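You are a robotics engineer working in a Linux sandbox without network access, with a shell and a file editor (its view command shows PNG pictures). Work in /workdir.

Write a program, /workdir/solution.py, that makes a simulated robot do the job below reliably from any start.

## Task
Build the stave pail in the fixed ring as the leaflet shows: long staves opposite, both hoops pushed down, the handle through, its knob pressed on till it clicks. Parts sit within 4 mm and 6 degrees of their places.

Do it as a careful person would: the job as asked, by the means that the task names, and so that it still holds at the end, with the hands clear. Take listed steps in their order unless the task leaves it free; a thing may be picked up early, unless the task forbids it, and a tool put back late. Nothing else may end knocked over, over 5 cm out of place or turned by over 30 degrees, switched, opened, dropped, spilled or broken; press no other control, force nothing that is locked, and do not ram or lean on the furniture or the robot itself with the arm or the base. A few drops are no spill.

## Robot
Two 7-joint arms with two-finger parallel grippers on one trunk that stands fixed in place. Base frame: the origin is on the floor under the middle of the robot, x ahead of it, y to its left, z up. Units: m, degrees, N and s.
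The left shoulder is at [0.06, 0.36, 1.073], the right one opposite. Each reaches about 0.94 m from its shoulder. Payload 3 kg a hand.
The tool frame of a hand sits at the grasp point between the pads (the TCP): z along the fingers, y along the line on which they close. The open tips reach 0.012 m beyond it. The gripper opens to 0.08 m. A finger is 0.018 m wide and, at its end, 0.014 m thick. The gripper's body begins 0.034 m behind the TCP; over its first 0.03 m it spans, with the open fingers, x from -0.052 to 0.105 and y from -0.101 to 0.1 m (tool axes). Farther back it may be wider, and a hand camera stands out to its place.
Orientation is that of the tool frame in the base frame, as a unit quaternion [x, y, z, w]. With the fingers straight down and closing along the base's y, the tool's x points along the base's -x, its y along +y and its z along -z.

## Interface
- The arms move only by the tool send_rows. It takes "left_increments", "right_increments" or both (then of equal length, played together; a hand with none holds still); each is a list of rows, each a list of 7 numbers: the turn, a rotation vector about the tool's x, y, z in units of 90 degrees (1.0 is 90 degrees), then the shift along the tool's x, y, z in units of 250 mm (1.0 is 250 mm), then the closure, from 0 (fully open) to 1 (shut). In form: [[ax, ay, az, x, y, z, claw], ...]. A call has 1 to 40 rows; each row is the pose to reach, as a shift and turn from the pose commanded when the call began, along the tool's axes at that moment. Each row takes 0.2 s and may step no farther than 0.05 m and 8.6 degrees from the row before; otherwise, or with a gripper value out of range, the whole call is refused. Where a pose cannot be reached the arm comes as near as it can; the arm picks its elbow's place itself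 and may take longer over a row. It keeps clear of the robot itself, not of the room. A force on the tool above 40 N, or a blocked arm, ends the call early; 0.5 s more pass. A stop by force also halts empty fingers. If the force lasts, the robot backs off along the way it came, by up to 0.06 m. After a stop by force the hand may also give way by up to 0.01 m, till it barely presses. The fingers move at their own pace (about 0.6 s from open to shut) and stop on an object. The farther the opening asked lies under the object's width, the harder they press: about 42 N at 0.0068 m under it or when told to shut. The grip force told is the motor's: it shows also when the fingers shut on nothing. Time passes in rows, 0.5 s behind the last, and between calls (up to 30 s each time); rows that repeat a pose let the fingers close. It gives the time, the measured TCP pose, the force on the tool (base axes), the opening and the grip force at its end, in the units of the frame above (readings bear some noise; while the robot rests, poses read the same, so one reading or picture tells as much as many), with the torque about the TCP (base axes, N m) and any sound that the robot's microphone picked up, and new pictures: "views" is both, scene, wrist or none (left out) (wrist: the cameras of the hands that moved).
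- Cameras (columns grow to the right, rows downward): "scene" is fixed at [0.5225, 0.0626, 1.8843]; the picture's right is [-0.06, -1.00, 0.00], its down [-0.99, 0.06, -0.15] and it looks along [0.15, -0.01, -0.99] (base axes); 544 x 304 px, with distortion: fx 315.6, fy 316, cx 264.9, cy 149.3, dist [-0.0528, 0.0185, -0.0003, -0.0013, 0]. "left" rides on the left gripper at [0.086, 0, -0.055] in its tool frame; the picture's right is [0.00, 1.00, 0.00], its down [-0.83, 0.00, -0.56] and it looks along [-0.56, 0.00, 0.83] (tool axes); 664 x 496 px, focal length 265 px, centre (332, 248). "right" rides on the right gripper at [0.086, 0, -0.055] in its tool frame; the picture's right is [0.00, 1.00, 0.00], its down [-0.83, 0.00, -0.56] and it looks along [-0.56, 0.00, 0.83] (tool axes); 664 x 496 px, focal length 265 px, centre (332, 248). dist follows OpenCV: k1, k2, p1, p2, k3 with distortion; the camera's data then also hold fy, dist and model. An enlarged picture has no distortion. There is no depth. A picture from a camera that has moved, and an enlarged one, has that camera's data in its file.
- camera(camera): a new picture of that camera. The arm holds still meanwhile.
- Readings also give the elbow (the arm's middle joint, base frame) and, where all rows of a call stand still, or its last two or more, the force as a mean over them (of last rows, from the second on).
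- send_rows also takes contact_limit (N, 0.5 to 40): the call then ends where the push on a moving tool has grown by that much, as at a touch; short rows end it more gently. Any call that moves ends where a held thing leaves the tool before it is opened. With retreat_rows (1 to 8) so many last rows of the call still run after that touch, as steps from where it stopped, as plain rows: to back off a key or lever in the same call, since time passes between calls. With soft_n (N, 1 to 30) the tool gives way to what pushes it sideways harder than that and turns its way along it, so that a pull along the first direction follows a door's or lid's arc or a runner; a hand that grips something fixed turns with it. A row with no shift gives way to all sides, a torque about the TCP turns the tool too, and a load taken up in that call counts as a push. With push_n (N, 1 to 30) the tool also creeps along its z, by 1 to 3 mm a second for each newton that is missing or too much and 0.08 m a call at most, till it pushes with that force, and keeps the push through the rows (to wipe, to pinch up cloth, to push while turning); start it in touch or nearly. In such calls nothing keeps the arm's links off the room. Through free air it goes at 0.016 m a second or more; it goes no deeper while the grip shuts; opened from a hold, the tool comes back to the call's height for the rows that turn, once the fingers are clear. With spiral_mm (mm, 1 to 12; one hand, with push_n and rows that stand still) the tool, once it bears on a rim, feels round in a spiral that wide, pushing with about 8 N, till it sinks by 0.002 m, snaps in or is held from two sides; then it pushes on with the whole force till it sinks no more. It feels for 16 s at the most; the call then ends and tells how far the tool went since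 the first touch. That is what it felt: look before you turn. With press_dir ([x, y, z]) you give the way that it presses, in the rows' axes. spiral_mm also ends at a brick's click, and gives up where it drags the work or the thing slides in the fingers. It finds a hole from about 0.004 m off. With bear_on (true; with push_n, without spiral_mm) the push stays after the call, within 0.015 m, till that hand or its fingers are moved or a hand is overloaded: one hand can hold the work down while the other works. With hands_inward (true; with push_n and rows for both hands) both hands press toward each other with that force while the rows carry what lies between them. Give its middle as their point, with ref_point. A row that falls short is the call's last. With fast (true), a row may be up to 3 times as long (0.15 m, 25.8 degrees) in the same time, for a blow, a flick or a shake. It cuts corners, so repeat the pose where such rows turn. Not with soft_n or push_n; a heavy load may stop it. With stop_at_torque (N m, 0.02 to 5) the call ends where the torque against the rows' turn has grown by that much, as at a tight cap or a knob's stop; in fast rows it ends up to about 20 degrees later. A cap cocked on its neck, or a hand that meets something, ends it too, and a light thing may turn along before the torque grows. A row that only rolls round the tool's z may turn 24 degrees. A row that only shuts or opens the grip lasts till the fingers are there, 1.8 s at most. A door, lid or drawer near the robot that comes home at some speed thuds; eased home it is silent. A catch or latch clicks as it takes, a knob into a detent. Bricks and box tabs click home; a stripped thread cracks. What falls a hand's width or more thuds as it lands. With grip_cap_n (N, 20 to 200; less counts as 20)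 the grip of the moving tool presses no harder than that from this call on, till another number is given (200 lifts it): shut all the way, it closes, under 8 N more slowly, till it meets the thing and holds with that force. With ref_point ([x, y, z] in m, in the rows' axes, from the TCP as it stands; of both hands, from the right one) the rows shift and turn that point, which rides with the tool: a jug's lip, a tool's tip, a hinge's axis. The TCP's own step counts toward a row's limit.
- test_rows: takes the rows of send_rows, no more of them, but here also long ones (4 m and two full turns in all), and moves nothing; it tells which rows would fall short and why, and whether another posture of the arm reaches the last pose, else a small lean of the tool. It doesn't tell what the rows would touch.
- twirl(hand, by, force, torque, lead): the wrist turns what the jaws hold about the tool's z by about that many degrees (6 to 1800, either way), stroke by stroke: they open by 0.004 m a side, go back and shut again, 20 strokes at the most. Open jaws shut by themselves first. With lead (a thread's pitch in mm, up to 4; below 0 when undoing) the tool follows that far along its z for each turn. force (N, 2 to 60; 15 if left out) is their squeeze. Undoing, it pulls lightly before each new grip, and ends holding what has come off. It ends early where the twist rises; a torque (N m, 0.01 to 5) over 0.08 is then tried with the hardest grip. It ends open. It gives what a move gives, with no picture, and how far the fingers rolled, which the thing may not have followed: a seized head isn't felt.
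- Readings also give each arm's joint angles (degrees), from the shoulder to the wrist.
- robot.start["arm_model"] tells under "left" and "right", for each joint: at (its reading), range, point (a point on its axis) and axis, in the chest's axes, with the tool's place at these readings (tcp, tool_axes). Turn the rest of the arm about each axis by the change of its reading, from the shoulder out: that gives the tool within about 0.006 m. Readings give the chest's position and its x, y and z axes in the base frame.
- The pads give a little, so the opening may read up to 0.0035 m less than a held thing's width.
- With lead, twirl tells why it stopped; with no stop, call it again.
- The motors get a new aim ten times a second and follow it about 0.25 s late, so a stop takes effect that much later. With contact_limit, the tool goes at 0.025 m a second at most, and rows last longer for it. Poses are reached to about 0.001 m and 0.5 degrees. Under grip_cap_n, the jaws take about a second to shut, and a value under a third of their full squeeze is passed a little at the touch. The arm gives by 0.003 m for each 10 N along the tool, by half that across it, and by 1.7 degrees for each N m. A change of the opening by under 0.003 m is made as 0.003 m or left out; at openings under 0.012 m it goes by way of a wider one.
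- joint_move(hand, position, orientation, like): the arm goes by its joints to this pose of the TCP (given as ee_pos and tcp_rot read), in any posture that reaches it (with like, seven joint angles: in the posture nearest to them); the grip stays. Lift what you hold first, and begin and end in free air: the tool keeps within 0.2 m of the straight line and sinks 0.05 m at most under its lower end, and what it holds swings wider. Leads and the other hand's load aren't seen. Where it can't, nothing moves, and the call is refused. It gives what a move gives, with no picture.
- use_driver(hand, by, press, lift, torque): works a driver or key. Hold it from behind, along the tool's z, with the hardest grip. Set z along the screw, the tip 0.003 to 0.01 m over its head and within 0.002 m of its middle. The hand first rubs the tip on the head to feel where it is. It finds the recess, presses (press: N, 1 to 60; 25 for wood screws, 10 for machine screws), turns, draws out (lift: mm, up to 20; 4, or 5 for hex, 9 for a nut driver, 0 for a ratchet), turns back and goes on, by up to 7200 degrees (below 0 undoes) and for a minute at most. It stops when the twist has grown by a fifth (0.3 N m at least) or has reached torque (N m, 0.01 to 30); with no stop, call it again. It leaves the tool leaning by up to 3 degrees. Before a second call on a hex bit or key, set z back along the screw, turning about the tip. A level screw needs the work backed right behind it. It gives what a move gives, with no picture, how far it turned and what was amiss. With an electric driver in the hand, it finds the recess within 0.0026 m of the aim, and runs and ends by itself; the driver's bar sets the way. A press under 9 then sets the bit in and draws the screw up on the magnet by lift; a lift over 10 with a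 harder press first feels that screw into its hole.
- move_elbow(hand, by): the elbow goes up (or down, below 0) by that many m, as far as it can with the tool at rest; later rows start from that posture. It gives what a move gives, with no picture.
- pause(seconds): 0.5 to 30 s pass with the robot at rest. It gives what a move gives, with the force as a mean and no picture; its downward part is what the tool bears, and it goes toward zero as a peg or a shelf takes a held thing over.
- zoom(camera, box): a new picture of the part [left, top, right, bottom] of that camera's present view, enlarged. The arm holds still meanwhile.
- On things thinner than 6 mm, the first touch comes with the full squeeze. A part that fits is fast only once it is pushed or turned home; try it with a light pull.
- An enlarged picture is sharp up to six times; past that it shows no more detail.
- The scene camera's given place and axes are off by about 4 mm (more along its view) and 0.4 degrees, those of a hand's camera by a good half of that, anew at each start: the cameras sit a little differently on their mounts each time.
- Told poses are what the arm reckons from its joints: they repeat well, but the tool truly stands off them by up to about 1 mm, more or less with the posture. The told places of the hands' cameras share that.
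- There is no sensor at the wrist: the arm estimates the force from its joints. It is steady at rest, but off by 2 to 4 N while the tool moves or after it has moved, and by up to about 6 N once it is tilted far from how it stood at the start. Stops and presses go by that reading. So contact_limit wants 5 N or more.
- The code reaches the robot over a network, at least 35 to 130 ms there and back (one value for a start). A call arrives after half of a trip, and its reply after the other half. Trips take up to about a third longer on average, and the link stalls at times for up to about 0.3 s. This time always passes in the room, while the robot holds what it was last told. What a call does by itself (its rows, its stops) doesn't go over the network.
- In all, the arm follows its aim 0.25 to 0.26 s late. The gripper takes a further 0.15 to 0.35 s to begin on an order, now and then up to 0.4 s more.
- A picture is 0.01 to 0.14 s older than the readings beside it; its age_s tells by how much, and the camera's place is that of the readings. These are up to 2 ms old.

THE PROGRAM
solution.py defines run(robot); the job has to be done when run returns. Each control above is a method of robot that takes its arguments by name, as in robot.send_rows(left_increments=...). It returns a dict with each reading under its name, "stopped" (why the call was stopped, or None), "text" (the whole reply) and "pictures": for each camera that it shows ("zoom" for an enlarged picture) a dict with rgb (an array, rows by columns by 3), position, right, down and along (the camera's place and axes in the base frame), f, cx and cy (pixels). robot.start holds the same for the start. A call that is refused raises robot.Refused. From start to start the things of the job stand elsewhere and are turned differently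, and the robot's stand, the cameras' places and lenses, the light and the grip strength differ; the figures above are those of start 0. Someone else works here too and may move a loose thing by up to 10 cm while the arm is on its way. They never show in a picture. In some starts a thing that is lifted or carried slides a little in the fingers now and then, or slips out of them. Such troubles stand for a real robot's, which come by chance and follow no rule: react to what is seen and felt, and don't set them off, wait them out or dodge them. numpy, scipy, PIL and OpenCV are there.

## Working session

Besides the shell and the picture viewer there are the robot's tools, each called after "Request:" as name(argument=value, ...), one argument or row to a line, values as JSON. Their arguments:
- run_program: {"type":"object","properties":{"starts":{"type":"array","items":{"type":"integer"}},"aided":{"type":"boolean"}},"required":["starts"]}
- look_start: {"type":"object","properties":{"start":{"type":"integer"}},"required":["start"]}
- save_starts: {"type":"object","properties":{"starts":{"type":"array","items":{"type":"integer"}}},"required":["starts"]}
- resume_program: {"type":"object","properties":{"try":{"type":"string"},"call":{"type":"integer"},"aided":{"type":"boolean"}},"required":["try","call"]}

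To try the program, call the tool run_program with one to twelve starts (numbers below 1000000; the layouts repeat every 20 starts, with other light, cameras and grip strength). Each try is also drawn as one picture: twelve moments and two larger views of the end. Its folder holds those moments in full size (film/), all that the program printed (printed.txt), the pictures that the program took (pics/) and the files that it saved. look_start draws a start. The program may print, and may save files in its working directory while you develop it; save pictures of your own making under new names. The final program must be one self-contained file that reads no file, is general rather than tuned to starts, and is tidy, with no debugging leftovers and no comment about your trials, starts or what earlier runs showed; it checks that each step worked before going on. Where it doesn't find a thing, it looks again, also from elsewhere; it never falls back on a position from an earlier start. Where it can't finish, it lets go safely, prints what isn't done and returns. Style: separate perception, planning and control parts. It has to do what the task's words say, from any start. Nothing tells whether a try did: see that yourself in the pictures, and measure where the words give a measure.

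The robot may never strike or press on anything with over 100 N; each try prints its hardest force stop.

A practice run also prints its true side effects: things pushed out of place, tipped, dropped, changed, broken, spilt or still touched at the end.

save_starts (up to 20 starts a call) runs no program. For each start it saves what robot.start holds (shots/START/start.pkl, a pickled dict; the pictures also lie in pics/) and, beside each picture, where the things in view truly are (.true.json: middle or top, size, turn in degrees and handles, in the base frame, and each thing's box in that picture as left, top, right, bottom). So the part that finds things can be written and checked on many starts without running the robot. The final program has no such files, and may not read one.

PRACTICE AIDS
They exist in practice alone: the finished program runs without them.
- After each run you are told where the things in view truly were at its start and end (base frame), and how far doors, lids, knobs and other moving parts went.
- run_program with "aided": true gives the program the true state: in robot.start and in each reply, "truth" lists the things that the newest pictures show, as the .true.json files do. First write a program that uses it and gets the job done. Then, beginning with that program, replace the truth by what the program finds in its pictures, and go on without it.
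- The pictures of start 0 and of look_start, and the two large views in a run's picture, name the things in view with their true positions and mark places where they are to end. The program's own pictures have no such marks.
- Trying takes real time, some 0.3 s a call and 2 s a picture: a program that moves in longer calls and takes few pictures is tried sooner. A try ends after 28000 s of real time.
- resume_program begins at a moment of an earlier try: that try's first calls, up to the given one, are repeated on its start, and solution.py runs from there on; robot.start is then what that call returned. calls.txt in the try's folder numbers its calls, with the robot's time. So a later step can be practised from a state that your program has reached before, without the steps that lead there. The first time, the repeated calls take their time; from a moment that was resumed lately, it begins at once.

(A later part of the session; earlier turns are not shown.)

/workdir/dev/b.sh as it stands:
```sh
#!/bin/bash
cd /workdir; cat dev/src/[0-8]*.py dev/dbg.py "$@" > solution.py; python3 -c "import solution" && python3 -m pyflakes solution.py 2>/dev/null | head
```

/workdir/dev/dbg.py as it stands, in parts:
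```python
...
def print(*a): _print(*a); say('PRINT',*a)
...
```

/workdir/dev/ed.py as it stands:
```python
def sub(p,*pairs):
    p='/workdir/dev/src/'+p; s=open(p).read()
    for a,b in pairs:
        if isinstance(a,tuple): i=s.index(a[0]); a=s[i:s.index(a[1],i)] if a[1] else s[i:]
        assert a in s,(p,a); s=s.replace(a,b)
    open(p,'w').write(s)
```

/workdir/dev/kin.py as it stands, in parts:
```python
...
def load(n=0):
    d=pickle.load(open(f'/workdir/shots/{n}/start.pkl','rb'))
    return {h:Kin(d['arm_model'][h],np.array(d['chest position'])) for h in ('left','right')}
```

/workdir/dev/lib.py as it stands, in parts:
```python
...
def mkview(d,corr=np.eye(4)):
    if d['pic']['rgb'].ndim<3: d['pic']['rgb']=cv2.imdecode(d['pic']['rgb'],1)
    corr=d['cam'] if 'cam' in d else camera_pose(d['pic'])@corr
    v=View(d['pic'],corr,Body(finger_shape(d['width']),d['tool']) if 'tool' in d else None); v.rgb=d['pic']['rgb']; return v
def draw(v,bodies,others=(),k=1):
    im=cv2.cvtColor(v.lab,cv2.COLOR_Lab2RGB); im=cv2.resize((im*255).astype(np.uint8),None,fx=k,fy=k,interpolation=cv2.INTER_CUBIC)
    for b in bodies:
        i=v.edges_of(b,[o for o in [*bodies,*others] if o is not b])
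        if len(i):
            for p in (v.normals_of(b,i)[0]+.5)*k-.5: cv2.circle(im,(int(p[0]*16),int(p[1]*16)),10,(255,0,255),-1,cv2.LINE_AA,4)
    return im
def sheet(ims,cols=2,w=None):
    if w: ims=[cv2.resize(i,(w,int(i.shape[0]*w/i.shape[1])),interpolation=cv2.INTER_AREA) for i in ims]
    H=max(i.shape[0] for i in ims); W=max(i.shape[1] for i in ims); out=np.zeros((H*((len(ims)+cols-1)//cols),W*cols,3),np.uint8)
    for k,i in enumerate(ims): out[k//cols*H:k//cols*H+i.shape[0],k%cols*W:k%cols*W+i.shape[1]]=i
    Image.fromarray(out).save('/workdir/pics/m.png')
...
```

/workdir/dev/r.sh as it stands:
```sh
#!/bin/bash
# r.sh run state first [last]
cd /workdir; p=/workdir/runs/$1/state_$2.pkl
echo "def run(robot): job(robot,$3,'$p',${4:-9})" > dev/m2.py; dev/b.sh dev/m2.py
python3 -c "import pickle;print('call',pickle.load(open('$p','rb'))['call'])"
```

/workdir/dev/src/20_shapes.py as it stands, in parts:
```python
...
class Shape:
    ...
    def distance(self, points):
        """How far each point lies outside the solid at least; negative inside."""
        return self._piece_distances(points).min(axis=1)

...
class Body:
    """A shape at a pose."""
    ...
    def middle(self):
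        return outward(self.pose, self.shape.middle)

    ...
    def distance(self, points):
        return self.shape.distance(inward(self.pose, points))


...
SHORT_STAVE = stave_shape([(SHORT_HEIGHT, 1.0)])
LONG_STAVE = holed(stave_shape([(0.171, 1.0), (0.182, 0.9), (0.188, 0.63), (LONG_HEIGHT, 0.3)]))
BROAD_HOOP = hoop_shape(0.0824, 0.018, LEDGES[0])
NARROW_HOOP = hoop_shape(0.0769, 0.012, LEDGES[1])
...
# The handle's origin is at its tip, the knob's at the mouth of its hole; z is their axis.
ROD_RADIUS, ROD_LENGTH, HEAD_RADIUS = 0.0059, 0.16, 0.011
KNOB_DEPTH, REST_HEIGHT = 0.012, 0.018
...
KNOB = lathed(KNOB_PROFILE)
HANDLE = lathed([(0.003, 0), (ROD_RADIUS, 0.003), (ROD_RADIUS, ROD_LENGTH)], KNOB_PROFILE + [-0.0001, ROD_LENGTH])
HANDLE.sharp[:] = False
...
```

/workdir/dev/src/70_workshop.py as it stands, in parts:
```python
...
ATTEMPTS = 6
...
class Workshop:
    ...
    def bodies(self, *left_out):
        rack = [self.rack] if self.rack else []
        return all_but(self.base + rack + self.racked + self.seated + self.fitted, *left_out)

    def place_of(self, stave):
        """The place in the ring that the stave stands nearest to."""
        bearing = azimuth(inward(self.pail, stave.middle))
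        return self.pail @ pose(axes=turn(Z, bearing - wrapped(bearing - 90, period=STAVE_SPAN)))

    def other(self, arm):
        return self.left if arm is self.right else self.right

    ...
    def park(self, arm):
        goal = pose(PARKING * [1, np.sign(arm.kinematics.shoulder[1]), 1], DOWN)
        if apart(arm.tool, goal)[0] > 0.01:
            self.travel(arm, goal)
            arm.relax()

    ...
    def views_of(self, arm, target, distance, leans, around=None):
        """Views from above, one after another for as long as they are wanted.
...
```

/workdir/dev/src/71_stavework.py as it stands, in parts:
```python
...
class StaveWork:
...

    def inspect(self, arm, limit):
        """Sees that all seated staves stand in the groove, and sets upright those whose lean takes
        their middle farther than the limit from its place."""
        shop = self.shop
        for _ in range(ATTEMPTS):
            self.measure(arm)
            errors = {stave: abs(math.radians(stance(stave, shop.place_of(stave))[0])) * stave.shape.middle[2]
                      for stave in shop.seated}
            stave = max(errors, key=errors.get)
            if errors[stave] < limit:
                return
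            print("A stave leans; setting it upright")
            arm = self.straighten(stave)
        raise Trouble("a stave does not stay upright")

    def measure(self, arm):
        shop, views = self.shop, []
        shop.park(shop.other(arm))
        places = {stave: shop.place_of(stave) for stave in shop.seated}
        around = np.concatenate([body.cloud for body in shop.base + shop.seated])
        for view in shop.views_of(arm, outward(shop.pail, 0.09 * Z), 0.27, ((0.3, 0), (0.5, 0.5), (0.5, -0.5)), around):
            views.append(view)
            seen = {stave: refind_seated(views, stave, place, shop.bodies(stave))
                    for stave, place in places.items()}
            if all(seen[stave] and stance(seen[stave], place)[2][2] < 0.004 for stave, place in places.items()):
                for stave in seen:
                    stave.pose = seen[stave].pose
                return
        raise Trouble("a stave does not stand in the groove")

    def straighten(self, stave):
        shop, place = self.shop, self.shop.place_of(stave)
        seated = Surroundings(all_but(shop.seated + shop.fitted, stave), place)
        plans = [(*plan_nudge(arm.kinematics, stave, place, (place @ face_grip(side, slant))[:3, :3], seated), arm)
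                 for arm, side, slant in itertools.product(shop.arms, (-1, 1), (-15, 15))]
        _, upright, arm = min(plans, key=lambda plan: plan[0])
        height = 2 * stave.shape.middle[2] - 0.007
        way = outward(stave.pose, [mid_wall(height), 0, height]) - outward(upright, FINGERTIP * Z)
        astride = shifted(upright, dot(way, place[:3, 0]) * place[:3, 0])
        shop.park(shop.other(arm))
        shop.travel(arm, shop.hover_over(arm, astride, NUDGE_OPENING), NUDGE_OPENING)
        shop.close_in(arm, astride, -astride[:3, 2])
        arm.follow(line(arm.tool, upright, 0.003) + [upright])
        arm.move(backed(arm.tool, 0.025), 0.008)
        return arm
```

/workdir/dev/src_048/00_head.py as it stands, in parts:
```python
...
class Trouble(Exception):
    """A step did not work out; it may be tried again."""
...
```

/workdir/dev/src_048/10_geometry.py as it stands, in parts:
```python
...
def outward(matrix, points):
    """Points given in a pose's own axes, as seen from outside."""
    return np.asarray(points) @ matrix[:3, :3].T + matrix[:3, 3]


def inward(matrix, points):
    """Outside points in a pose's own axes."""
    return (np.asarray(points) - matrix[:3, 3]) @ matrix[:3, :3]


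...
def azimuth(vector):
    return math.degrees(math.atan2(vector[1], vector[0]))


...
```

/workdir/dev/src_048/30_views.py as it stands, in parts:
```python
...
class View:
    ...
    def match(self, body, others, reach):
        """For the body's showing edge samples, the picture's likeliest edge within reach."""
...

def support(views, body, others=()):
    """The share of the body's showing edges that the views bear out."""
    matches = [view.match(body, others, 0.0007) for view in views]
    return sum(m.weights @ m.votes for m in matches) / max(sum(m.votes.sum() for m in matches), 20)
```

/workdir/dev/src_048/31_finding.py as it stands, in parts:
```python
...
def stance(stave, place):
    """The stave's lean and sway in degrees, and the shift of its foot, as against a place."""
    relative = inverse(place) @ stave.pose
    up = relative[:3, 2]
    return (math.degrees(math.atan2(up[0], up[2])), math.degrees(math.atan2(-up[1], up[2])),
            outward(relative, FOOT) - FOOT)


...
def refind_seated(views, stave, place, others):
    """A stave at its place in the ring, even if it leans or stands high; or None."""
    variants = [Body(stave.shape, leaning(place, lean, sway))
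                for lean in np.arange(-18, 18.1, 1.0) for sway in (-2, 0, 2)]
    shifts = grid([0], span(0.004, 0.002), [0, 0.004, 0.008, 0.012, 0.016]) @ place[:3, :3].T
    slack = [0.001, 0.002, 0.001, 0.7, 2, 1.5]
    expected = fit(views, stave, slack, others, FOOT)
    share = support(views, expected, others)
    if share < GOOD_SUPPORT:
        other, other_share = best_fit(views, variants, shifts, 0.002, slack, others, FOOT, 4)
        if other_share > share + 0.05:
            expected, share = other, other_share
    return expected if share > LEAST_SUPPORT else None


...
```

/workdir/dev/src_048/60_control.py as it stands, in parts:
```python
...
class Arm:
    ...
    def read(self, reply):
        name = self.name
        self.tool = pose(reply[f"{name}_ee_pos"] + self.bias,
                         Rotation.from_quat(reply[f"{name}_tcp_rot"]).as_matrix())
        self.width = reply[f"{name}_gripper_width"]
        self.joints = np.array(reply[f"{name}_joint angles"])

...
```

```bash
cd /workdir; python3 - <<'E'
exec(open('dev/ed.py').read())
sub('20_shapes.py',("0.0059, 0.16","0.006, 0.16"),("KNOB_PROFILE + [-0.0001, ROD_LENGTH]","KNOB_PROFILE + [0, ROD_LENGTH]"))
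E
dev/r.sh 048_start3 3 4
```

```text
call 727
```

Request:
resume_program(
  try="048_start3",
  call=727,
  aided=true,
)

```text
start 3: the program ran to its end; ended at 1396 s after 250 calls; force stops 0; side effects: none; picture: runs/049_start3/film.png
truly, at the start (base frame, m): long stave middle [0.854, -0.263, 0.843], turned -180.0 degrees; short stave middle [0.785, -0.18, 0.81], turned -180.0 degrees; short stave middle [0.785, -0.097, 0.81], turned -180.0 degrees; short stave middle [0.717, -0.263, 0.81], turned -180.0 degrees; short stave middle [0.717, -0.18, 0.81], turned -180.0 degrees; long stave middle [0.854, -0.097, 0.843], turned -180.0 degrees; short stave middle [0.717, -0.097, 0.81], turned -180.0 degrees; short stave middle [0.649, -0.263, 0.81], turned -180.0 degrees; short stave middle [0.649, -0.18, 0.81], turned -180.0 degrees; short stave middle [0.649, -0.097, 0.81], turned -180.0 degrees; broad hoop middle [0.876, 0.328, 0.749], turned -88.0 degrees; narrow hoop middle [0.692, 0.483, 0.746], turned -90.0 degrees; pail handle middle [0.644, 0.134, 0.758], turned 0.0 degrees; handle knob middle [0.693, -0.025, 0.75], turned -7.0 degrees; pail bottom middle [0.81, 0.1, 0.761], turned -90.0 degrees
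truly, at the end (base frame, m): long stave middle [0.809, 0.028, 0.85], turned -90.0 degrees; short stave middle [0.879, 0.123, 0.817], turned 18.0 degrees; short stave middle [0.879, 0.077, 0.817], turned -18.0 degrees; short stave middle [0.74, 0.122, 0.817], turned 162.0 degrees; short stave middle [0.767, 0.159, 0.817], turned 126.0 degrees; long stave middle [0.81, 0.172, 0.85], turned 89.0 degrees; short stave middle [0.853, 0.159, 0.817], turned 53.0 degrees; short stave middle [0.766, 0.04, 0.817], turned -126.0 degrees; short stave middle [0.74, 0.077, 0.817], turned -162.0 degrees; short stave middle [0.853, 0.041, 0.817], turned -54.0 degrees; broad hoop middle [0.809, 0.1, 0.792], turned -107.0 degrees; narrow hoop middle [0.809, 0.1, 0.853], turned 20.0 degrees; pail handle middle [0.809, 0.103, 0.919], turned -1.0 degrees; handle knob middle [0.808, 0.015, 0.919], turned -1.0 degrees
real 416
```

```bash
cd /workdir; cat runs/049_start3/dbg.txt | cut -c1-220; cat runs/049_start3/printed.txt
```

```text
[727] ######## step 4 setting the staves straight
[732] seated -54 lean -1.1 sway 0.2 foot [ 0.  -4.8  3.9] sup 0.60 vs truth [-4.2 -2.6  4.3] tilt 0/1.1
[732]    -> l-90 r72 z0 t0 | s18 r73 z0 t0 | s-18 r73 z0 t0 | s162 r72 z0 t1 | s126 r73 z0 t0 | l90 r72 z0 t0 | s54 r74 z0 t0 | s-126 r74 z0 t0 | s-161 r74 z0 t0 | s-54 r73 z0 t0 | broad hoop [0.809, 0.101, 0.792] t0 | n
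[732]    => l-90 r72 z0 t0 | s18 r73 z0 t0 | s-18 r73 z0 t0 | s162 r72 z0 t1 | s126 r73 z0 t0 | l90 r72 z0 t0 | s54 r74 z0 t0 | s-126 r74 z0 t0 | s-161 r74 z0 t0 | s-54 r73 z0 t0 | broad hoop [0.809, 0.101, 0.792] t0 | n
[732] STATE 4
[732] ######## step 5 putting the handle through
[761] footprints HANDLE [(644, 130, 748), (1002, 346, 748), (562, -123, 757)]
[771] resting HANDLE [643.9 133.9 757.7] sup 0.92 vs truth [ 0.  -0.1 -0.1] tilt 90/90.4
[777] resting HANDLE [643.9 133.6 758.2] sup 0.88 vs truth [ 0.1 -0.4  0.4] tilt 90/89.9
[781] held HAN shift [ 0.4 -0.5  0.1] turn [-0.1  0.4  0.1] sup 0.94 vs truth [ 0.1 -0.5  1.4] tilt 90/90.4
[790] reg l [ 0.2 -0.1 -0. ] 0.39 0.00
[790] reg r [-0.2  0.5 -0.3] 0.77 0.82
[790] held HAN shift [-0.2  0.3  0.3] turn [-0.1 -0.2  0.1] sup 0.82 vs truth [-0.3 -0.9  0.6] tilt 90/90.0
[796] reg l [-0.1 -0.  -0. ] 0.49 0.00
[796] reg r [-0.4  0.5 -0.3] 0.77 0.77
[796] held HAN shift [-0.5  0.   0.2] turn [-0.1 -0.   0.1] sup 0.79 vs truth [ 0.6 -0.7  0.6] tilt 90/90.3
[802] reg l [ 0.2 -0.1 -0. ] 0.49 0.00
[802] reg r [-0.3  0.5 -0.3] 0.75 0.79
[802] held HAN shift [ 0.3 -0.5  0. ] turn [ 0.1 -0.1 -0.3] sup 0.80 vs truth [-0.4 -0.8  0.1] tilt 90/90.2
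[808] reg l [ 0.3 -0.2 -0. ] 0.58 0.00
[808] reg r [ 0.1  0.2 -0.4] 0.76 0.78
[808] held HAN shift [-0.3 -0.  -0.1] turn [ 0.  -0.1 -0. ] sup 0.81 vs truth [ 0.3 -0.1  0.4] tilt 90/89.7
[814] reg l [ 0.2 -0.2 -0. ] 0.56 0.00
[814] reg r [ 0.2  0.1 -0.5] 0.76 0.78
[814] held HAN shift [ 0.3  0.3 -0.2] turn [-0.  -0.1 -0. ] sup 0.77 vs truth [-0.3 -0.9  0.2] tilt 90/89.9
[820] reg l [ 0. -0. -0.] 0.55 0.00
[820] reg r [ 0.2  0.2 -0.4] 0.76 0.81
[820] held HAN shift [-0.2 -0.   0.2] turn [ 0.   0.1 -0.1] sup 0.77 vs truth [ 0.3 -0.3 -0.2] tilt 90/90.0
[826] reg l [ 0.   0.2 -0.6] 0.72 0.02
[826] reg r [ 0.2  0.3 -0.4] 0.73 0.75
[826] held HAN shift [-0.4  0.1 -0.2] turn [ 0.  -0.  -0.3] sup 0.77 vs truth [ 0.4 -0.3 -0.2] tilt 90/90.2
[832] reg l [-0.   0.  -0.6] 0.74 0.02
[832] reg r [ 0.2  0.3 -0.4] 0.75 0.76
[832] held HAN shift [-0. -0.  0.] turn [-0.1 -0.1 -0.1] sup 0.75 vs truth [-0.1 -0.4  0.7] tilt 90/90.2
[836] reg l [ 0.3 -0.2 -0.7] 0.72 0.02
[836] reg r [ 0.2  0.3 -0.5] 0.74 0.76
[836] held HAN shift [ 0.2 -0.2  0.3] turn [-0.2  0.1  0.1] sup 0.78 vs truth [-0.1 -0.1  0.7] tilt 90/90.3
[842] reg l [ 0.  -0.  -0.1] 0.68 0.58
[842] reg r [ 0.4  0.1 -0.5] 0.82 0.77
[842] held HAN shift [ 0.2 -0.  -0.6] turn [0.1 0.  0. ] sup 0.76 vs truth [ 0.2 -0.6  0.4] tilt 90/90.2
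[848] reg l [ 0.2 -0.1  0.1] 0.73 0.66
[848] reg r [ 0.4  0.1 -0.5] 0.82 0.77
[848] held HAN shift [0.3 0.  0.1] turn [ 0.1 -0.   0.1] sup 0.78 vs truth [ 0.1 -0.8  0.2] tilt 90/90.2
[854] reg l [ 0.2 -0.1  0. ] 0.71 0.59
[854] reg r [ 0.2  0.1 -0.5] 0.79 0.77
[854] held HAN shift [-0.   0.  -0.1] turn [0.1 0.  0.1] sup 0.77 vs truth [-0.  -0.2  0.7] tilt 90/90.1
[860] reg l [ 0.1 -0.2  0.3] 0.70 0.66
[860] reg r [ 1.6 -0.3  0.2] 0.85 0.54
[860] held HAN shift [-0.7  0.1  0.3] turn [-0.   0.2  0.2] sup 0.68 vs truth [-0.5  0.  -0.6] tilt 90/90.1
[864] reg l [ 0.1 -0.1  0.3] 0.71 0.63
[864] reg r [ 0.8 -0.  -0.5] 0.89 0.83
[864] held HAN shift [ 0.8  0.1 -0.2] turn [ 0.1 -0.1 -0. ] sup 0.74 vs truth [ 0.1 -0.4  0.4] tilt 90/90.1
[870] reg l [ 0.4 -0.4 -0.1] 0.67 0.64
[870] reg r [ 0.6 -0.  -0.4] 0.89 0.81
[870] held HAN shift [ 0.1 -0.1  0. ] turn [ 0.1 -0.   0. ] sup 0.73 vs truth [-0.5 -0.1  0.1] tilt 90/90.1
[876] reg l [-0.1 -0.8  0.3] 0.76 0.64
[876] reg r [ 1.5 -0.3 -0.2] 0.88 0.83
[876] held HAN shift [-0.4 -0.1  0.4] turn [-0.2  0.2  0.7] sup 0.67 vs truth [-0.6  0.1  0.1] tilt 90/90.3
[882] reg l [ 0.5 -0.4  0.4] 0.81 0.61
[882] reg r [ 0.8  0.1 -0.4] 0.88 0.84
[882] held HAN shift [ 0.7 -0.  -0.6] turn [ 0.3 -0.3 -0.4] sup 0.72 vs truth [-0.8 -0.6  0.8] tilt 90/89.7
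[888] reg l [ 0.2 -0.6  0.5] 0.76 0.65
[888] reg r [ 1.  -0.2 -0.5] 0.89 0.84
[888] held HAN shift [ 0.1 -0.2 -0.2] turn [0.1 0.2 0.3] sup 0.75 vs truth [-0.7 -0.1  0.7] tilt 90/90.2
[888]    => l-90 r72 z0 t0 | s18 r73 z0 t0 | s-18 r73 z0 t0 | s162 r72 z0 t1 | s126 r73 z0 t0 | l90 r72 z0 t0 | s54 r74 z0 t0 | s-126 r74 z0 t0 | s-161 r74 z0 t0 | s-54 r73 z0 t0 | broad hoop [0.809, 0.1, 0.792] t0 | nar
[888] STATE 5
[888] ######## step 6 pressing the knob on
[890] footprints KNOB [(692, -23, 749), (644, 76, 750), (646, 182, 750)]
[900] resting KNOB [692.8 -24.4 749.8] sup 0.83 vs truth [-0.   0.6  0. ] tilt 0/0.1
[907] resting KNOB [693.3 -24.  750.8] sup 0.88 vs truth [0.5 1.  1. ] tilt 0/0.2
[911] held KNO shift [-0.1 -1.4  0.2] turn [ 0.   0.1 -0.1] sup 0.86 vs truth [0.  0.2 0.2] tilt 0/0.2
[920] held KNO shift [ 1.  -0.1 -1.4] turn [-0.   0.6 -0. ] sup 0.80 vs truth [0.5 0.3 1.4] tilt 90/90.7
[920] reg r [ 0.4 -0.2  0.3] 0.77
[925] held KNO shift [ 0.1  0.1 -0.1] turn [-0.   0.   0.1] sup 0.85 vs truth [ 1. -0.  2.] tilt 89/89.8
[925] reg r [ 0.3 -0.3  0.3] 0.78
[929]    both [809.2 189.2 920.3] [809.9  -5.1 918.4] [ 1.2  1.2 -2. ] [ 1.6  0.2 -3.9]
[930]    both [809.2 189.1 920.3] [810.4  -3.8 918.9] [ 1.3  1.1 -1.7] [ 1.3 -0.4 -3.5]
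[931]    both [809.2 189.2 920.3] [809.9  -1.8 918.7] [ 1.4  1.3 -1.9] [ 1.4 -0.6 -3.6]
[932]    both [809.2 189.2 920.3] [810.7  -0.9 918.9] [ 1.4  1.4 -1.9] [ 1.8 -0.2 -3.7]
[933]    both [809.2 189.3 920.2] [809.9   1.2 918.7] [ 1.3  1.5 -1.8] [ 1.7  0.1 -4. ]
[934]    both [809.2 189.1 920.3] [810.4   2.6 919.1] [ 1.4  0.9 -2. ] [ 1.6 -0.4 -4.5]
[935]    both [809.2 189.2 920.3] [810.2   3.5 919.4] [ 1.4  1.1 -2. ] [ 1.7 -0.2 -4.6]
[936]    both [809.  190.3 920.2] [810.4   5.8 918.1] [ 1.7  1.1 -1.4] [ 1.4  0.7 -4. ]
[937]    both [808.6 189.1 921.3] [810.    7.3 919.5] [ 1.6  1.6 -2.1] [ 1.8  0.9 -4.2]
[938]    both [809.4 189.4 920.1] [810.7   8.7 918.5] [ 0.6  0.7 -1.3] [ 1.8  0.4 -3.8]
[939]    both [808.4 190.1 920.4] [810.1  10.  918.7] [ 1.5  1.8 -0.8] [ 1.9 -1.5 -3.7]
[940]    both [809.6 190.3 920.7] [810.8  10.1 918.7] [ 2.5  2.8 -0.4] [ 1.9 -3.  -3.8]
[941]    both [809.1 189.9 920.8] [810.8   9.9 918.5] [ 2.8  5.9 -0.7] [ 1.4 -5.7 -3.8]
[942]    both [809.2 190.1 920.5] [810.8  10.1 919. ] [ 1.8  8.1 -0.6] [ 1.5 -7.9 -4. ]
[943]    both [809.2 190.2 920.3] [810.9  10.2 918.6] [ 2.7 10.   0.2] [ 1.5 -9.6 -3.9]
[944]    both [809.5 190.  920.6] [810.7  10.1 918.7] [ 2.1 13.1 -0.3] [  2.6 -11.7  -3.8]
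[945]    both [809.4 189.9 920.5] [811.4  10.4 919.3] [ 3.5 14.5 -0.5] [  1.8 -13.8  -4. ]
[946]     heard: snap
[946]    both [809.2 189.1 920.2] [810.7  11.4 918.8] [ 1.3 15.1 -2. ] [  1.7 -14.4  -3.8]
[947]    both [809.6 189.5 919.8] [810.4  11.7 918.4] [ 1.3  2.2 -1.2] [ 1.9 -0.2 -3. ]
[951]    => l-90 r72 z0 t0 | s18 r73 z0 t0 | s-18 r73 z0 t0 | s162 r72 z0 t1 | s126 r73 z0 t0 | l90 r72 z0 t0 | s54 r74 z0 t0 | s-126 r74 z0 t0 | s-161 r74 z0 t0 | s-54 r73 z0 t0 | broad hoop [0.809, 0.1, 0.792] t0 | nar
[951] STATE 6
[951] ######## step 7 checking the staves
[957] seated -54 lean -2.7 sway 0.9 foot [-0.5 -0.1  7.9] sup 0.65 vs truth [-2.4  1.3  8. ] tilt 0/2.9
[957] seated -18 lean -1.3 sway 0.6 foot [1.3 0.  1.1] sup 0.46 vs truth [ 1.  -0.3  1.4] tilt 0/1.4
[957] seated 18 lean -2.6 sway -0.0 foot [-0.3  1.6  7.5] sup 0.70 vs truth [-2.1  0.5  7.7] tilt 0/2.6
[957] seated 126 lean 6.5 sway -2.6 foot [-0.8  4.7 -0. ] sup 0.79 vs truth [-9.2  0.8  0.7] tilt 0/7.0
[957] seated -162 lean -0.9 sway -0.1 foot [2.4 0.2 0.9] sup 0.69 vs truth [-1.5 -0.5  1.3] tilt 0/0.9
[957] seated 162 lean 8.1 sway 2.0 foot [ 0.9 -0.5 15.9] sup 0.78 vs truth [-7.5  5.6 16.6] tilt 0/8.3
[962] seated -54 lean -1.7 sway 0.2 foot [ 0.6 -6.1  3.7] sup 0.42 vs truth [-5.2 -3.3  4. ] tilt 0/1.7
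[962] seated -18 lean -1.1 sway 0.5 foot [ 1.6 -0.   0.2] sup 0.49 vs truth [ 1.4 -0.5  0.6] tilt 0/1.2
[962]    -> l-91 r72 z0 t0 | s18 r73 z0 t0 | s-18 r73 z0 t0 | s163 r73 z0 t0 | s126 r73 z0 t0 | l90 r72 z0 t0 | s54 r73 z0 t0 | s-126 r74 z0 t0 | s-162 r74 z0 t0 | s-54 r73 z0 t0 | broad hoop [0.809, 0.1, 0.792] t0 | nar
[962]    => l-91 r72 z0 t0 | s18 r73 z0 t0 | s-18 r73 z0 t0 | s163 r73 z0 t0 | s126 r73 z0 t0 | l90 r72 z0 t0 | s54 r73 z0 t0 | s-126 r74 z0 t0 | s-162 r74 z0 t0 | s-54 r73 z0 t0 | broad hoop [0.809, 0.1, 0.792] t0 | nar
[962] STATE 7
[962] ######## step 8 checking the handle
[973] reg r [-0.2  0.7  0.4] 0.76 0.76
[973]    => l-91 r72 z0 t0 | s18 r73 z0 t0 | s-18 r73 z0 t0 | s163 r73 z0 t0 | s126 r73 z0 t0 | l90 r72 z0 t0 | s54 r73 z0 t0 | s-126 r74 z0 t0 | s-162 r74 z0 t0 | s-54 r73 z0 t0 | broad hoop [0.809, 0.1, 0.792] t0 | nar
[973] STATE 8
real 416
```

View /workdir/runs/049_start3/film.png

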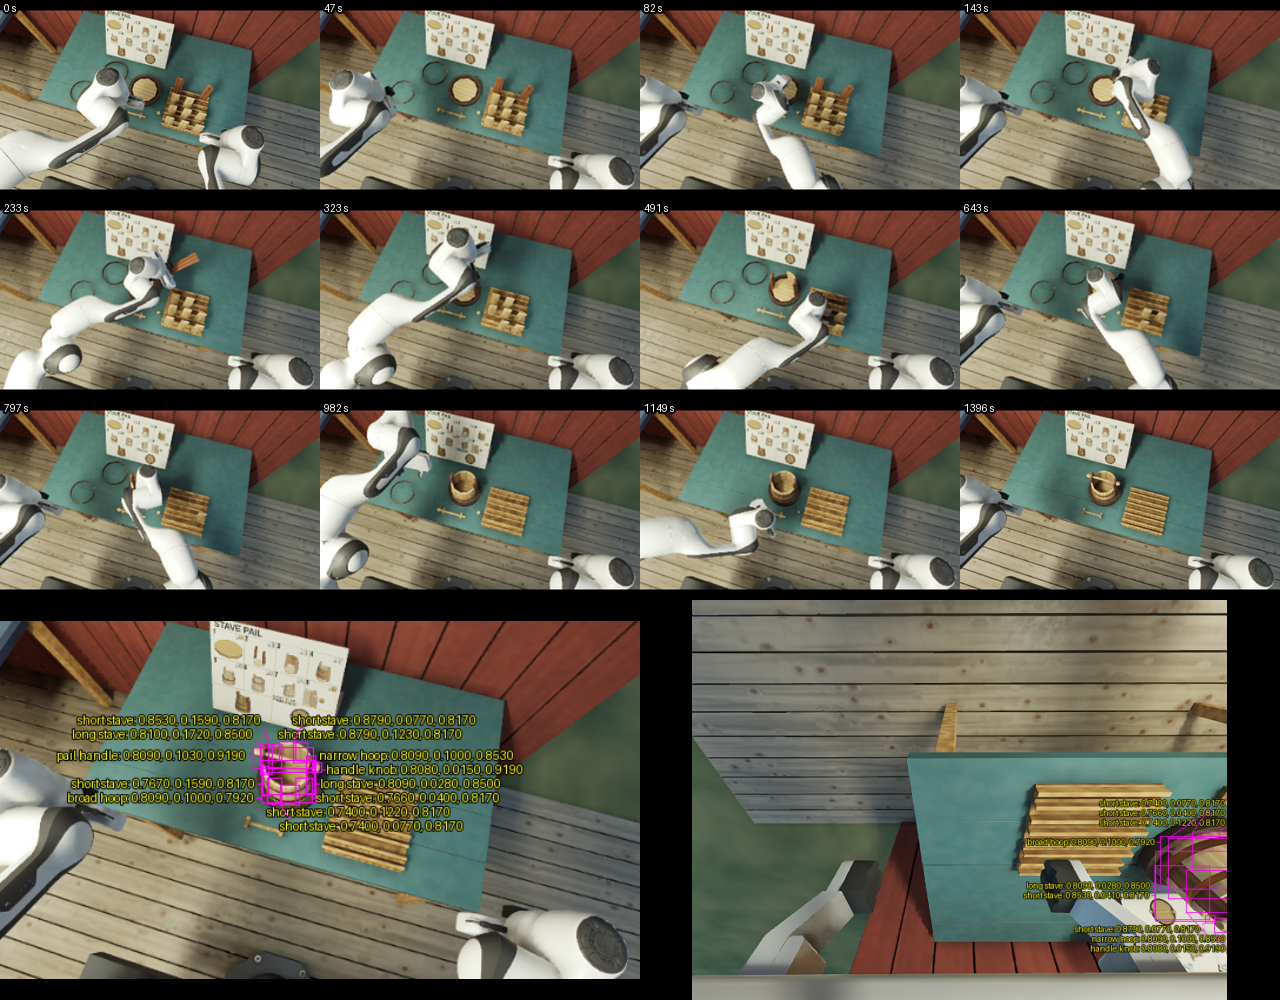

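```bash
cd /workdir; rm -f pics/m.png; cat > dev/t2.py <<'E'
exec(open('/workdir/dev/lib.py').read())
L=pickle.load(open(f'runs/049_start3/log.pkl','rb'))
G=globals(); B=lambda x:Body(G[x[0]],x[1])
ims=[];seen=set()
for e in L:
    if e['fn']=='refind_seated':
        d=e['views'][-1]
        if d['call'] in seen: continue
        seen.add(d['call']); v=mkview(d)
        bs=[B(e['args'][0])]+[B(x) for x in e['args'][2]]
        ims.append(draw(v,[b for b in bs if b.shape in(SHORT_STAVE,LONG_STAVE)],bs))
sheet(ims,2)
E
python3 dev/t2.py
```

```text
(no output)
```

View /workdir/pics/m.png

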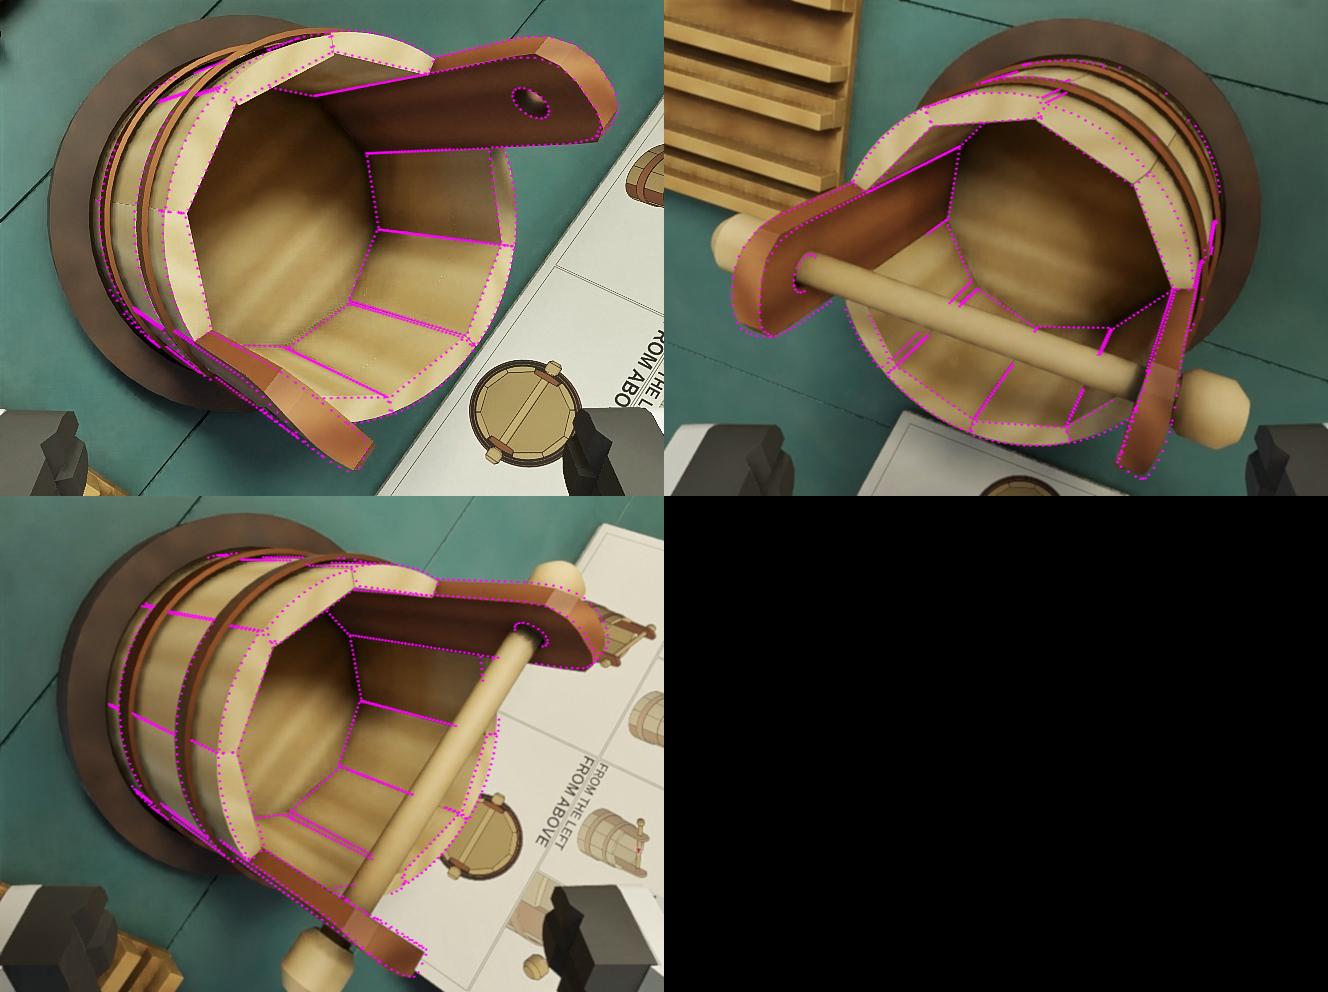

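```bash
cd /workdir; python3 - <<'E'
exec(open('dev/ed.py').read())
sub('30_views.py',(("def support(views",None),'''def support(views, body, others=()):
    """The share of the body's showing edges that the views bear out.

    Where it lies against another of its kind the seam need not show, and does not count.
    """
    kin = [other for other in others if other.shape in STAVES and body.shape in STAVES]
    found, total = 0.0, 0.0
    for view in views:
        matches = view.match(body, others, 0.0007)
        points = outward(body.pose, matches.points)
        bare = np.all([np.ones(len(points)), *(other.distance(points) > 0.0015 for other in kin)], axis=0)
        found, total = found + matches.weights @ (bare * matches.votes), total + bare @ matches.votes
    return found / max(total, 20)


'''))
sub('20_shapes.py',("BROAD_HOOP = hoop_shape","STAVES = SHORT_STAVE, LONG_STAVE\nBROAD_HOOP = hoop_shape"))
E
cat > dev/t3.py <<'E'
exec(open('/workdir/dev/lib.py').read())
G=globals(); B=lambda x:Body(G[x[0]],x[1])
for run in sys.argv[1:]:
  L=pickle.load(open(f'runs/{run}/log.pkl','rb')); sups=[]; t=time.time()
  for e in L:
    if e['fn']=='refind_seated':
        vs=[mkview(d) for d in e['views']]; st=B(e['args'][0]); oth=[B(x) for x in e['args'][2]]; pl=e['args'][1]
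        r=refind_seated(vs,st,pl,oth)
        if r is None: print(run,e['views'][-1]['call'],'NONE'); continue
        l,s,f=stance(r,pl); sup=support(vs,r,oth); sups.append(sup)
        if abs(l)>1.5 or abs(s)>1.5 or np.abs(f).max()>.002 or sup<.6: print(run,e['views'][-1]['call'],len(vs),'%.0f lean %.1f sway %.1f foot %s sup %.2f'%(azimuth(pl[:3,0]),l,s,f*1e3,sup))
  print(run,len(sups),np.percentile(sups,[0,10,50]),time.time()-t)
E
python3 dev/t3.py 049_start3 048_start3 048_start5
```

```text
049_start3 732 1 -54 lean -1.1 sway 0.2 foot [ 0.01 -4.82  3.93] sup 0.60
049_start3 732 1 54 lean -1.6 sway -0.4 foot [0.85 0.41 3.48] sup 0.82
049_start3 732 1 162 lean -0.8 sway 0.1 foot [0.47 1.66 3.86] sup 0.80
049_start3 957 1 -54 lean 0.1 sway -0.1 foot [-0.4  -0.71  0.12] sup 0.58
049_start3 957 1 -18 lean -1.3 sway 0.6 foot [1.37 0.04 1.08] sup 0.45
049_start3 957 1 54 lean -0.8 sway -0.1 foot [-0.62  1.88  3.87] sup 0.59
049_start3 957 1 -126 lean 0.2 sway -1.3 foot [-0.51 -4.96  3.91] sup 0.91
049_start3 957 1 126 lean 6.5 sway -2.6 foot [-0.74  4.68 -0.05] sup 0.78
049_start3 957 1 -162 lean -0.8 sway 0.0 foot [2.33 0.31 0.92] sup 0.73
049_start3 957 1 162 lean 7.1 sway 1.9 foot [-0.03 -0.63  0.2 ] sup 0.82
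049_start3 962 2 -54 lean 0.1 sway -0.2 foot [-0.62 -0.7   0.49] sup 0.53
049_start3 962 2 -18 lean -1.1 sway 0.5 foot [ 1.58 -0.04  0.23] sup 0.47
049_start3 962 2 54 lean -0.3 sway 0.3 foot [-0.11 -0.17  0.16] sup 0.55
049_start3 30 [0.45 0.55 0.78] 18.90519905090332
048_start3 398 1 18 lean -2.4 sway -1.9 foot [-0.3  -1.99  7.12] sup 0.76
048_start3 398 1 54 lean -1.9 sway -2.1 foot [-0.19  0.78  7.72] sup 0.71
048_start3 431 1 90 lean 0.2 sway 0.2 foot [ 0.5   2.19 -0.55] sup 0.82
048_start3 431 1 54 lean 0.1 sway -0.0 foot [-0.54  2.53 -0.22] sup 0.91
048_start3 436 2 90 lean 0.0 sway 0.1 foot [0.19 2.58 0.52] sup 0.79
048_start3 436 2 -54 lean 0.0 sway -0.1 foot [-0.93 -2.08  0.9 ] sup 0.84
048_start3 436 2 54 lean -0.0 sway -0.0 foot [-0.95  2.64  0.59] sup 0.82
048_start3 499 1 -54 lean -2.7 sway 1.1 foot [-0.56  0.07  7.65] sup 0.79
048_start3 530 1 -54 lean -1.5 sway 1.9 foot [-0.28 -1.18  8.  ] sup 0.80
048_start3 557 1 -54 lean -0.9 sway 1.8 foot [ 0.25 -0.24  4.12] sup 0.76
048_start3 557 1 54 lean -2.0 sway -1.0 foot [ 1.01 -0.28  4.08] sup 0.76
048_start3 62 [0.66 0.72 0.79] 11.239037990570068
048_start5 347 1 -54 lean -0.1 sway -0.1 foot [-1.4  -1.58  2.09] sup 0.69
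048_start5 407 1 -54 lean -0.2 sway -0.0 foot [-1.7  -1.71  2.73] sup 0.71
048_start5 407 1 54 lean -0.3 sway -0.5 foot [-1.47  2.18  3.14] sup 0.84
048_start5 440 1 -54 lean -0.1 sway 1.3 foot [0.25 2.01 0.31] sup 0.79
048_start5 440 1 -18 lean -3.5 sway 2.5 foot [-0.75  0.52 11.43] sup 0.73
048_start5 440 1 54 lean -2.8 sway -0.2 foot [-0.24  1.65  7.55] sup 0.81
048_start5 477 1 -54 lean -0.7 sway 1.4 foot [-0.15 -0.19  3.81] sup 0.74
048_start5 477 1 -18 lean -2.9 sway 1.2 foot [ 0.12 -0.41  8.08] sup 0.76
048_start5 477 1 54 lean -0.7 sway -0.1 foot [-2.11  1.19  4.23] sup 0.85
048_start5 506 1 -54 lean 0.0 sway 1.6 foot [0.08 2.77 0.24] sup 0.68
048_start5 506 1 54 lean -2.3 sway -0.8 foot [-0.82  0.49  7.8 ] sup 0.79
048_start5 540 1 -54 lean 0.0 sway -0.9 foot [ 0.23 -1.71 -0.13] sup 0.57
048_start5 540 1 54 lean -2.8 sway -1.2 foot [-0.24 -0.22  8.14] sup 0.77
048_start5 540 1 -126 lean 0.3 sway 0.2 foot [-0.5   0.36  3.67] sup 0.77
048_start5 71 [0.57 0.72 0.8 ] 14.400250673294067
```

```bash
cd /workdir; python3 - <<'E'
exec(open('dev/ed.py').read())
sub('30_views.py',(("def support(views",None),'''def support(views, body, others=()):
    """The share of the body's showing edges that the views bear out."""
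    matches = [view.match(body, others, 0.0007) for view in views]
    return sum(m.weights @ m.votes for m in matches) / max(sum(m.votes.sum() for m in matches), 20)


'''))
sub('20_shapes.py',("STAVES = SHORT_STAVE, LONG_STAVE\n",""))
sub('31_finding.py',("other_share > share + 0.05","other_share > share + 0.12"))
sub('71_stavework.py',(("    def inspect(self","    def straighten("),'''    def inspect(self, arm, limit):
        """Sets upright the seated staves whose lean takes their middle farther than the limit from its place."""
        for _ in range(ATTEMPTS):
            stave = self.find_leaning(arm, limit)
            if not stave:
                return
            print("A stave leans; setting it upright")
            arm = self.straighten(stave)
        raise Trouble("a stave does not stay upright")

    def find_leaning(self, arm, limit):
        """Sees that all seated staves stand in the groove, and returns one that leans, if any.

        It goes on looking from other sides while anything seems amiss.
        """
        shop, views, worst = self.shop, [], None
        shop.park(shop.other(arm))
        places = {stave: shop.place_of(stave) for stave in shop.seated}
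        around = np.concatenate([body.cloud for body in shop.base + shop.seated])
        for view in shop.views_of(arm, outward(shop.pail, 0.09 * Z), 0.27, ((0.3, 0), (0.5, 0.5), (0.5, -0.5)), around):
            views.append(view)
            seen = {stave: refind_seated(views, stave, place, shop.bodies(stave)) for stave, place in places.items()}
            if all(seen[stave] and stance(seen[stave], place)[2][2] < 0.004 for stave, place in places.items()):
                errors = {stave: abs(math.radians(stance(seen[stave], place)[0])) * stave.shape.middle[2]
                          for stave, place in places.items()}
                worst = max(errors, key=errors.get)
                if errors[worst] < limit or len(views) > 1:
                    for stave in seen:
                        stave.pose = seen[stave].pose
                if errors[worst] < limit:
                    return None
        if not worst:
            raise Trouble("a stave does not stand in the groove")
        return worst

'''))
E
python3 dev/t3.py 049_start3 048_start3 048_start5
```

```text
049_start3 732 1 -54 lean -0.5 sway -0.3 foot [-0.18 -0.56  0.45] sup 0.52
049_start3 957 1 -54 lean -2.8 sway 0.9 foot [-0.39 -0.13  7.92] sup 0.64
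049_start3 957 1 -18 lean -1.3 sway 0.6 foot [1.37 0.04 1.08] sup 0.46
049_start3 957 1 54 lean -0.2 sway 0.1 foot [-0.52  0.65  1.2 ] sup 0.57
049_start3 957 1 126 lean 6.5 sway -2.6 foot [-0.74  4.68 -0.05] sup 0.78
049_start3 957 1 -162 lean -0.8 sway 0.0 foot [2.33 0.31 0.92] sup 0.70
049_start3 957 1 162 lean 7.1 sway 1.9 foot [-0.03 -0.63  0.2 ] sup 0.82
049_start3 962 2 -54 lean -1.8 sway 0.1 foot [ 0.69 -5.94  3.84] sup 0.40
049_start3 962 2 -18 lean -1.1 sway 0.5 foot [ 1.58 -0.04  0.23] sup 0.48
049_start3 962 2 54 lean -0.3 sway 0.3 foot [-0.11 -0.17  0.16] sup 0.55
049_start3 962 2 162 lean 0.2 sway -0.2 foot [-1.09  0.2   0.38] sup 0.60
049_start3 30 [0.4  0.51 0.74] 17.4765625
048_start3 431 1 90 lean 0.2 sway 0.2 foot [ 0.5   2.19 -0.55] sup 0.82
048_start3 431 1 54 lean 0.1 sway -0.0 foot [-0.54  2.53 -0.22] sup 0.86
048_start3 436 2 90 lean 0.0 sway 0.1 foot [0.19 2.58 0.52] sup 0.79
048_start3 436 2 -54 lean 0.0 sway -0.1 foot [-0.93 -2.08  0.9 ] sup 0.83
048_start3 436 2 54 lean -0.0 sway -0.0 foot [-0.95  2.64  0.59] sup 0.84
048_start3 62 [0.67 0.73 0.79] 6.641384601593018
048_start5 347 1 -54 lean -0.1 sway -0.1 foot [-1.4  -1.58  2.09] sup 0.75
048_start5 407 1 -54 lean -0.2 sway -0.0 foot [-1.7  -1.71  2.73] sup 0.74
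048_start5 440 1 -54 lean -0.1 sway 0.1 foot [-0.65 -1.92  2.63] sup 0.68
048_start5 440 1 54 lean -2.8 sway -0.2 foot [-0.24  1.65  7.55] sup 0.81
048_start5 506 1 54 lean -2.7 sway -1.1 foot [-0.28 -0.06  8.05] sup 0.75
048_start5 540 1 54 lean -2.8 sway -1.2 foot [-0.24 -0.22  8.14] sup 0.72
048_start5 71 [0.62 0.71 0.81] 12.572149753570557
```

```bash
cd /workdir; python3 - <<'E'
exec(open('dev/ed.py').read())
sub('71_stavework.py',(("    def inspect(self","    def straighten("),'''    def inspect(self, arm, limit):
        """Sets upright the seated staves whose lean takes their middle farther than the limit from its place."""
        shop = self.shop
        for _ in range(ATTEMPTS):
            self.measure(arm, limit)
            errors = {stave: abs(math.radians(stance(stave, shop.place_of(stave))[0])) * stave.shape.middle[2]
                      for stave in shop.seated}
            stave = max(errors, key=errors.get)
            if errors[stave] < limit:
                return
            print("A stave leans; setting it upright")
            arm = self.straighten(stave)
        raise Trouble("a stave does not stay upright")

    def measure(self, arm, limit):
        """Sees how the seated staves stand; from several sides, if one seems farther off than the limit."""
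        shop, views, seen = self.shop, [], [None]
        shop.park(shop.other(arm))
        places = [shop.place_of(stave) for stave in shop.seated]
        around = np.concatenate([body.cloud for body in shop.base + shop.seated])
        for view in shop.views_of(arm, outward(shop.pail, 0.09 * Z), 0.27, ((0.3, 0), (0.5, 0.5), (0.5, -0.5)), around):
            views.append(view)
            seen = [refind_seated(views, stave, place, shop.bodies(stave)) for stave, place in zip(shop.seated, places)]
            if all(body and np.linalg.norm(inward(place, body.middle) - body.shape.middle) < limit
                   for body, place in zip(seen, places)):
                break
        if not all(body and stance(body, place)[2][2] < 0.009 for body, place in zip(seen, places)):
            raise Trouble("a stave does not stand in the groove")
        for stave, body in zip(shop.seated, seen):
            stave.pose = body.pose

'''))
E
dev/r.sh 048_start5 3 4
```

```text
call 705
```

Request:
resume_program(
  try="048_start5",
  call=705,
  aided=true,
)

```text
start 5: the program ran to its end; ended at 1439 s after 239 calls; force stops 0; side effects: none; picture: runs/050_start5/film.png
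truly, at the start (base frame, m): long stave middle [0.854, -0.263, 0.843], turned -180.0 degrees; short stave middle [0.785, -0.18, 0.81], turned -180.0 degrees; short stave middle [0.785, -0.097, 0.81], turned -180.0 degrees; short stave middle [0.717, -0.263, 0.81], turned -180.0 degrees; short stave middle [0.717, -0.18, 0.81], turned -180.0 degrees; long stave middle [0.854, -0.097, 0.843], turned -180.0 degrees; short stave middle [0.717, -0.097, 0.81], turned -180.0 degrees; short stave middle [0.649, -0.263, 0.81], turned -180.0 degrees; short stave middle [0.649, -0.18, 0.81], turned -180.0 degrees; short stave middle [0.649, -0.097, 0.81], turned -180.0 degrees; broad hoop middle [0.925, 0.348, 0.749], turned -99.0 degrees; narrow hoop middle [0.708, 0.396, 0.746], turned -96.0 degrees; pail handle middle [0.644, 0.134, 0.758], turned 0.0 degrees; handle knob middle [0.603, 0.009, 0.75], turned 9.0 degrees; pail bottom middle [0.81, 0.1, 0.761], turned -90.0 degrees
truly, at the end (base frame, m): long stave middle [0.811, 0.028, 0.85], turned -90.0 degrees; short stave middle [0.88, 0.123, 0.817], turned 18.0 degrees; short stave middle [0.88, 0.077, 0.817], turned -18.0 degrees; short stave middle [0.74, 0.076, 0.817], turned -161.0 degrees; short stave middle [0.74, 0.121, 0.817], turned 162.0 degrees; long stave middle [0.81, 0.172, 0.85], turned 90.0 degrees; short stave middle [0.853, 0.16, 0.817], turned 54.0 degrees; short stave middle [0.767, 0.04, 0.817], turned -125.0 degrees; short stave middle [0.767, 0.159, 0.817], turned 126.0 degrees; short stave middle [0.854, 0.04, 0.817], turned -54.0 degrees; broad hoop middle [0.811, 0.1, 0.792], turned -118.0 degrees; narrow hoop middle [0.811, 0.1, 0.853], turned 4.0 degrees; pail handle middle [0.81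, 0.103, 0.919], turned 1.0 degrees; handle knob middle [0.811, 0.015, 0.919], turned 1.0 degrees
real 611
```

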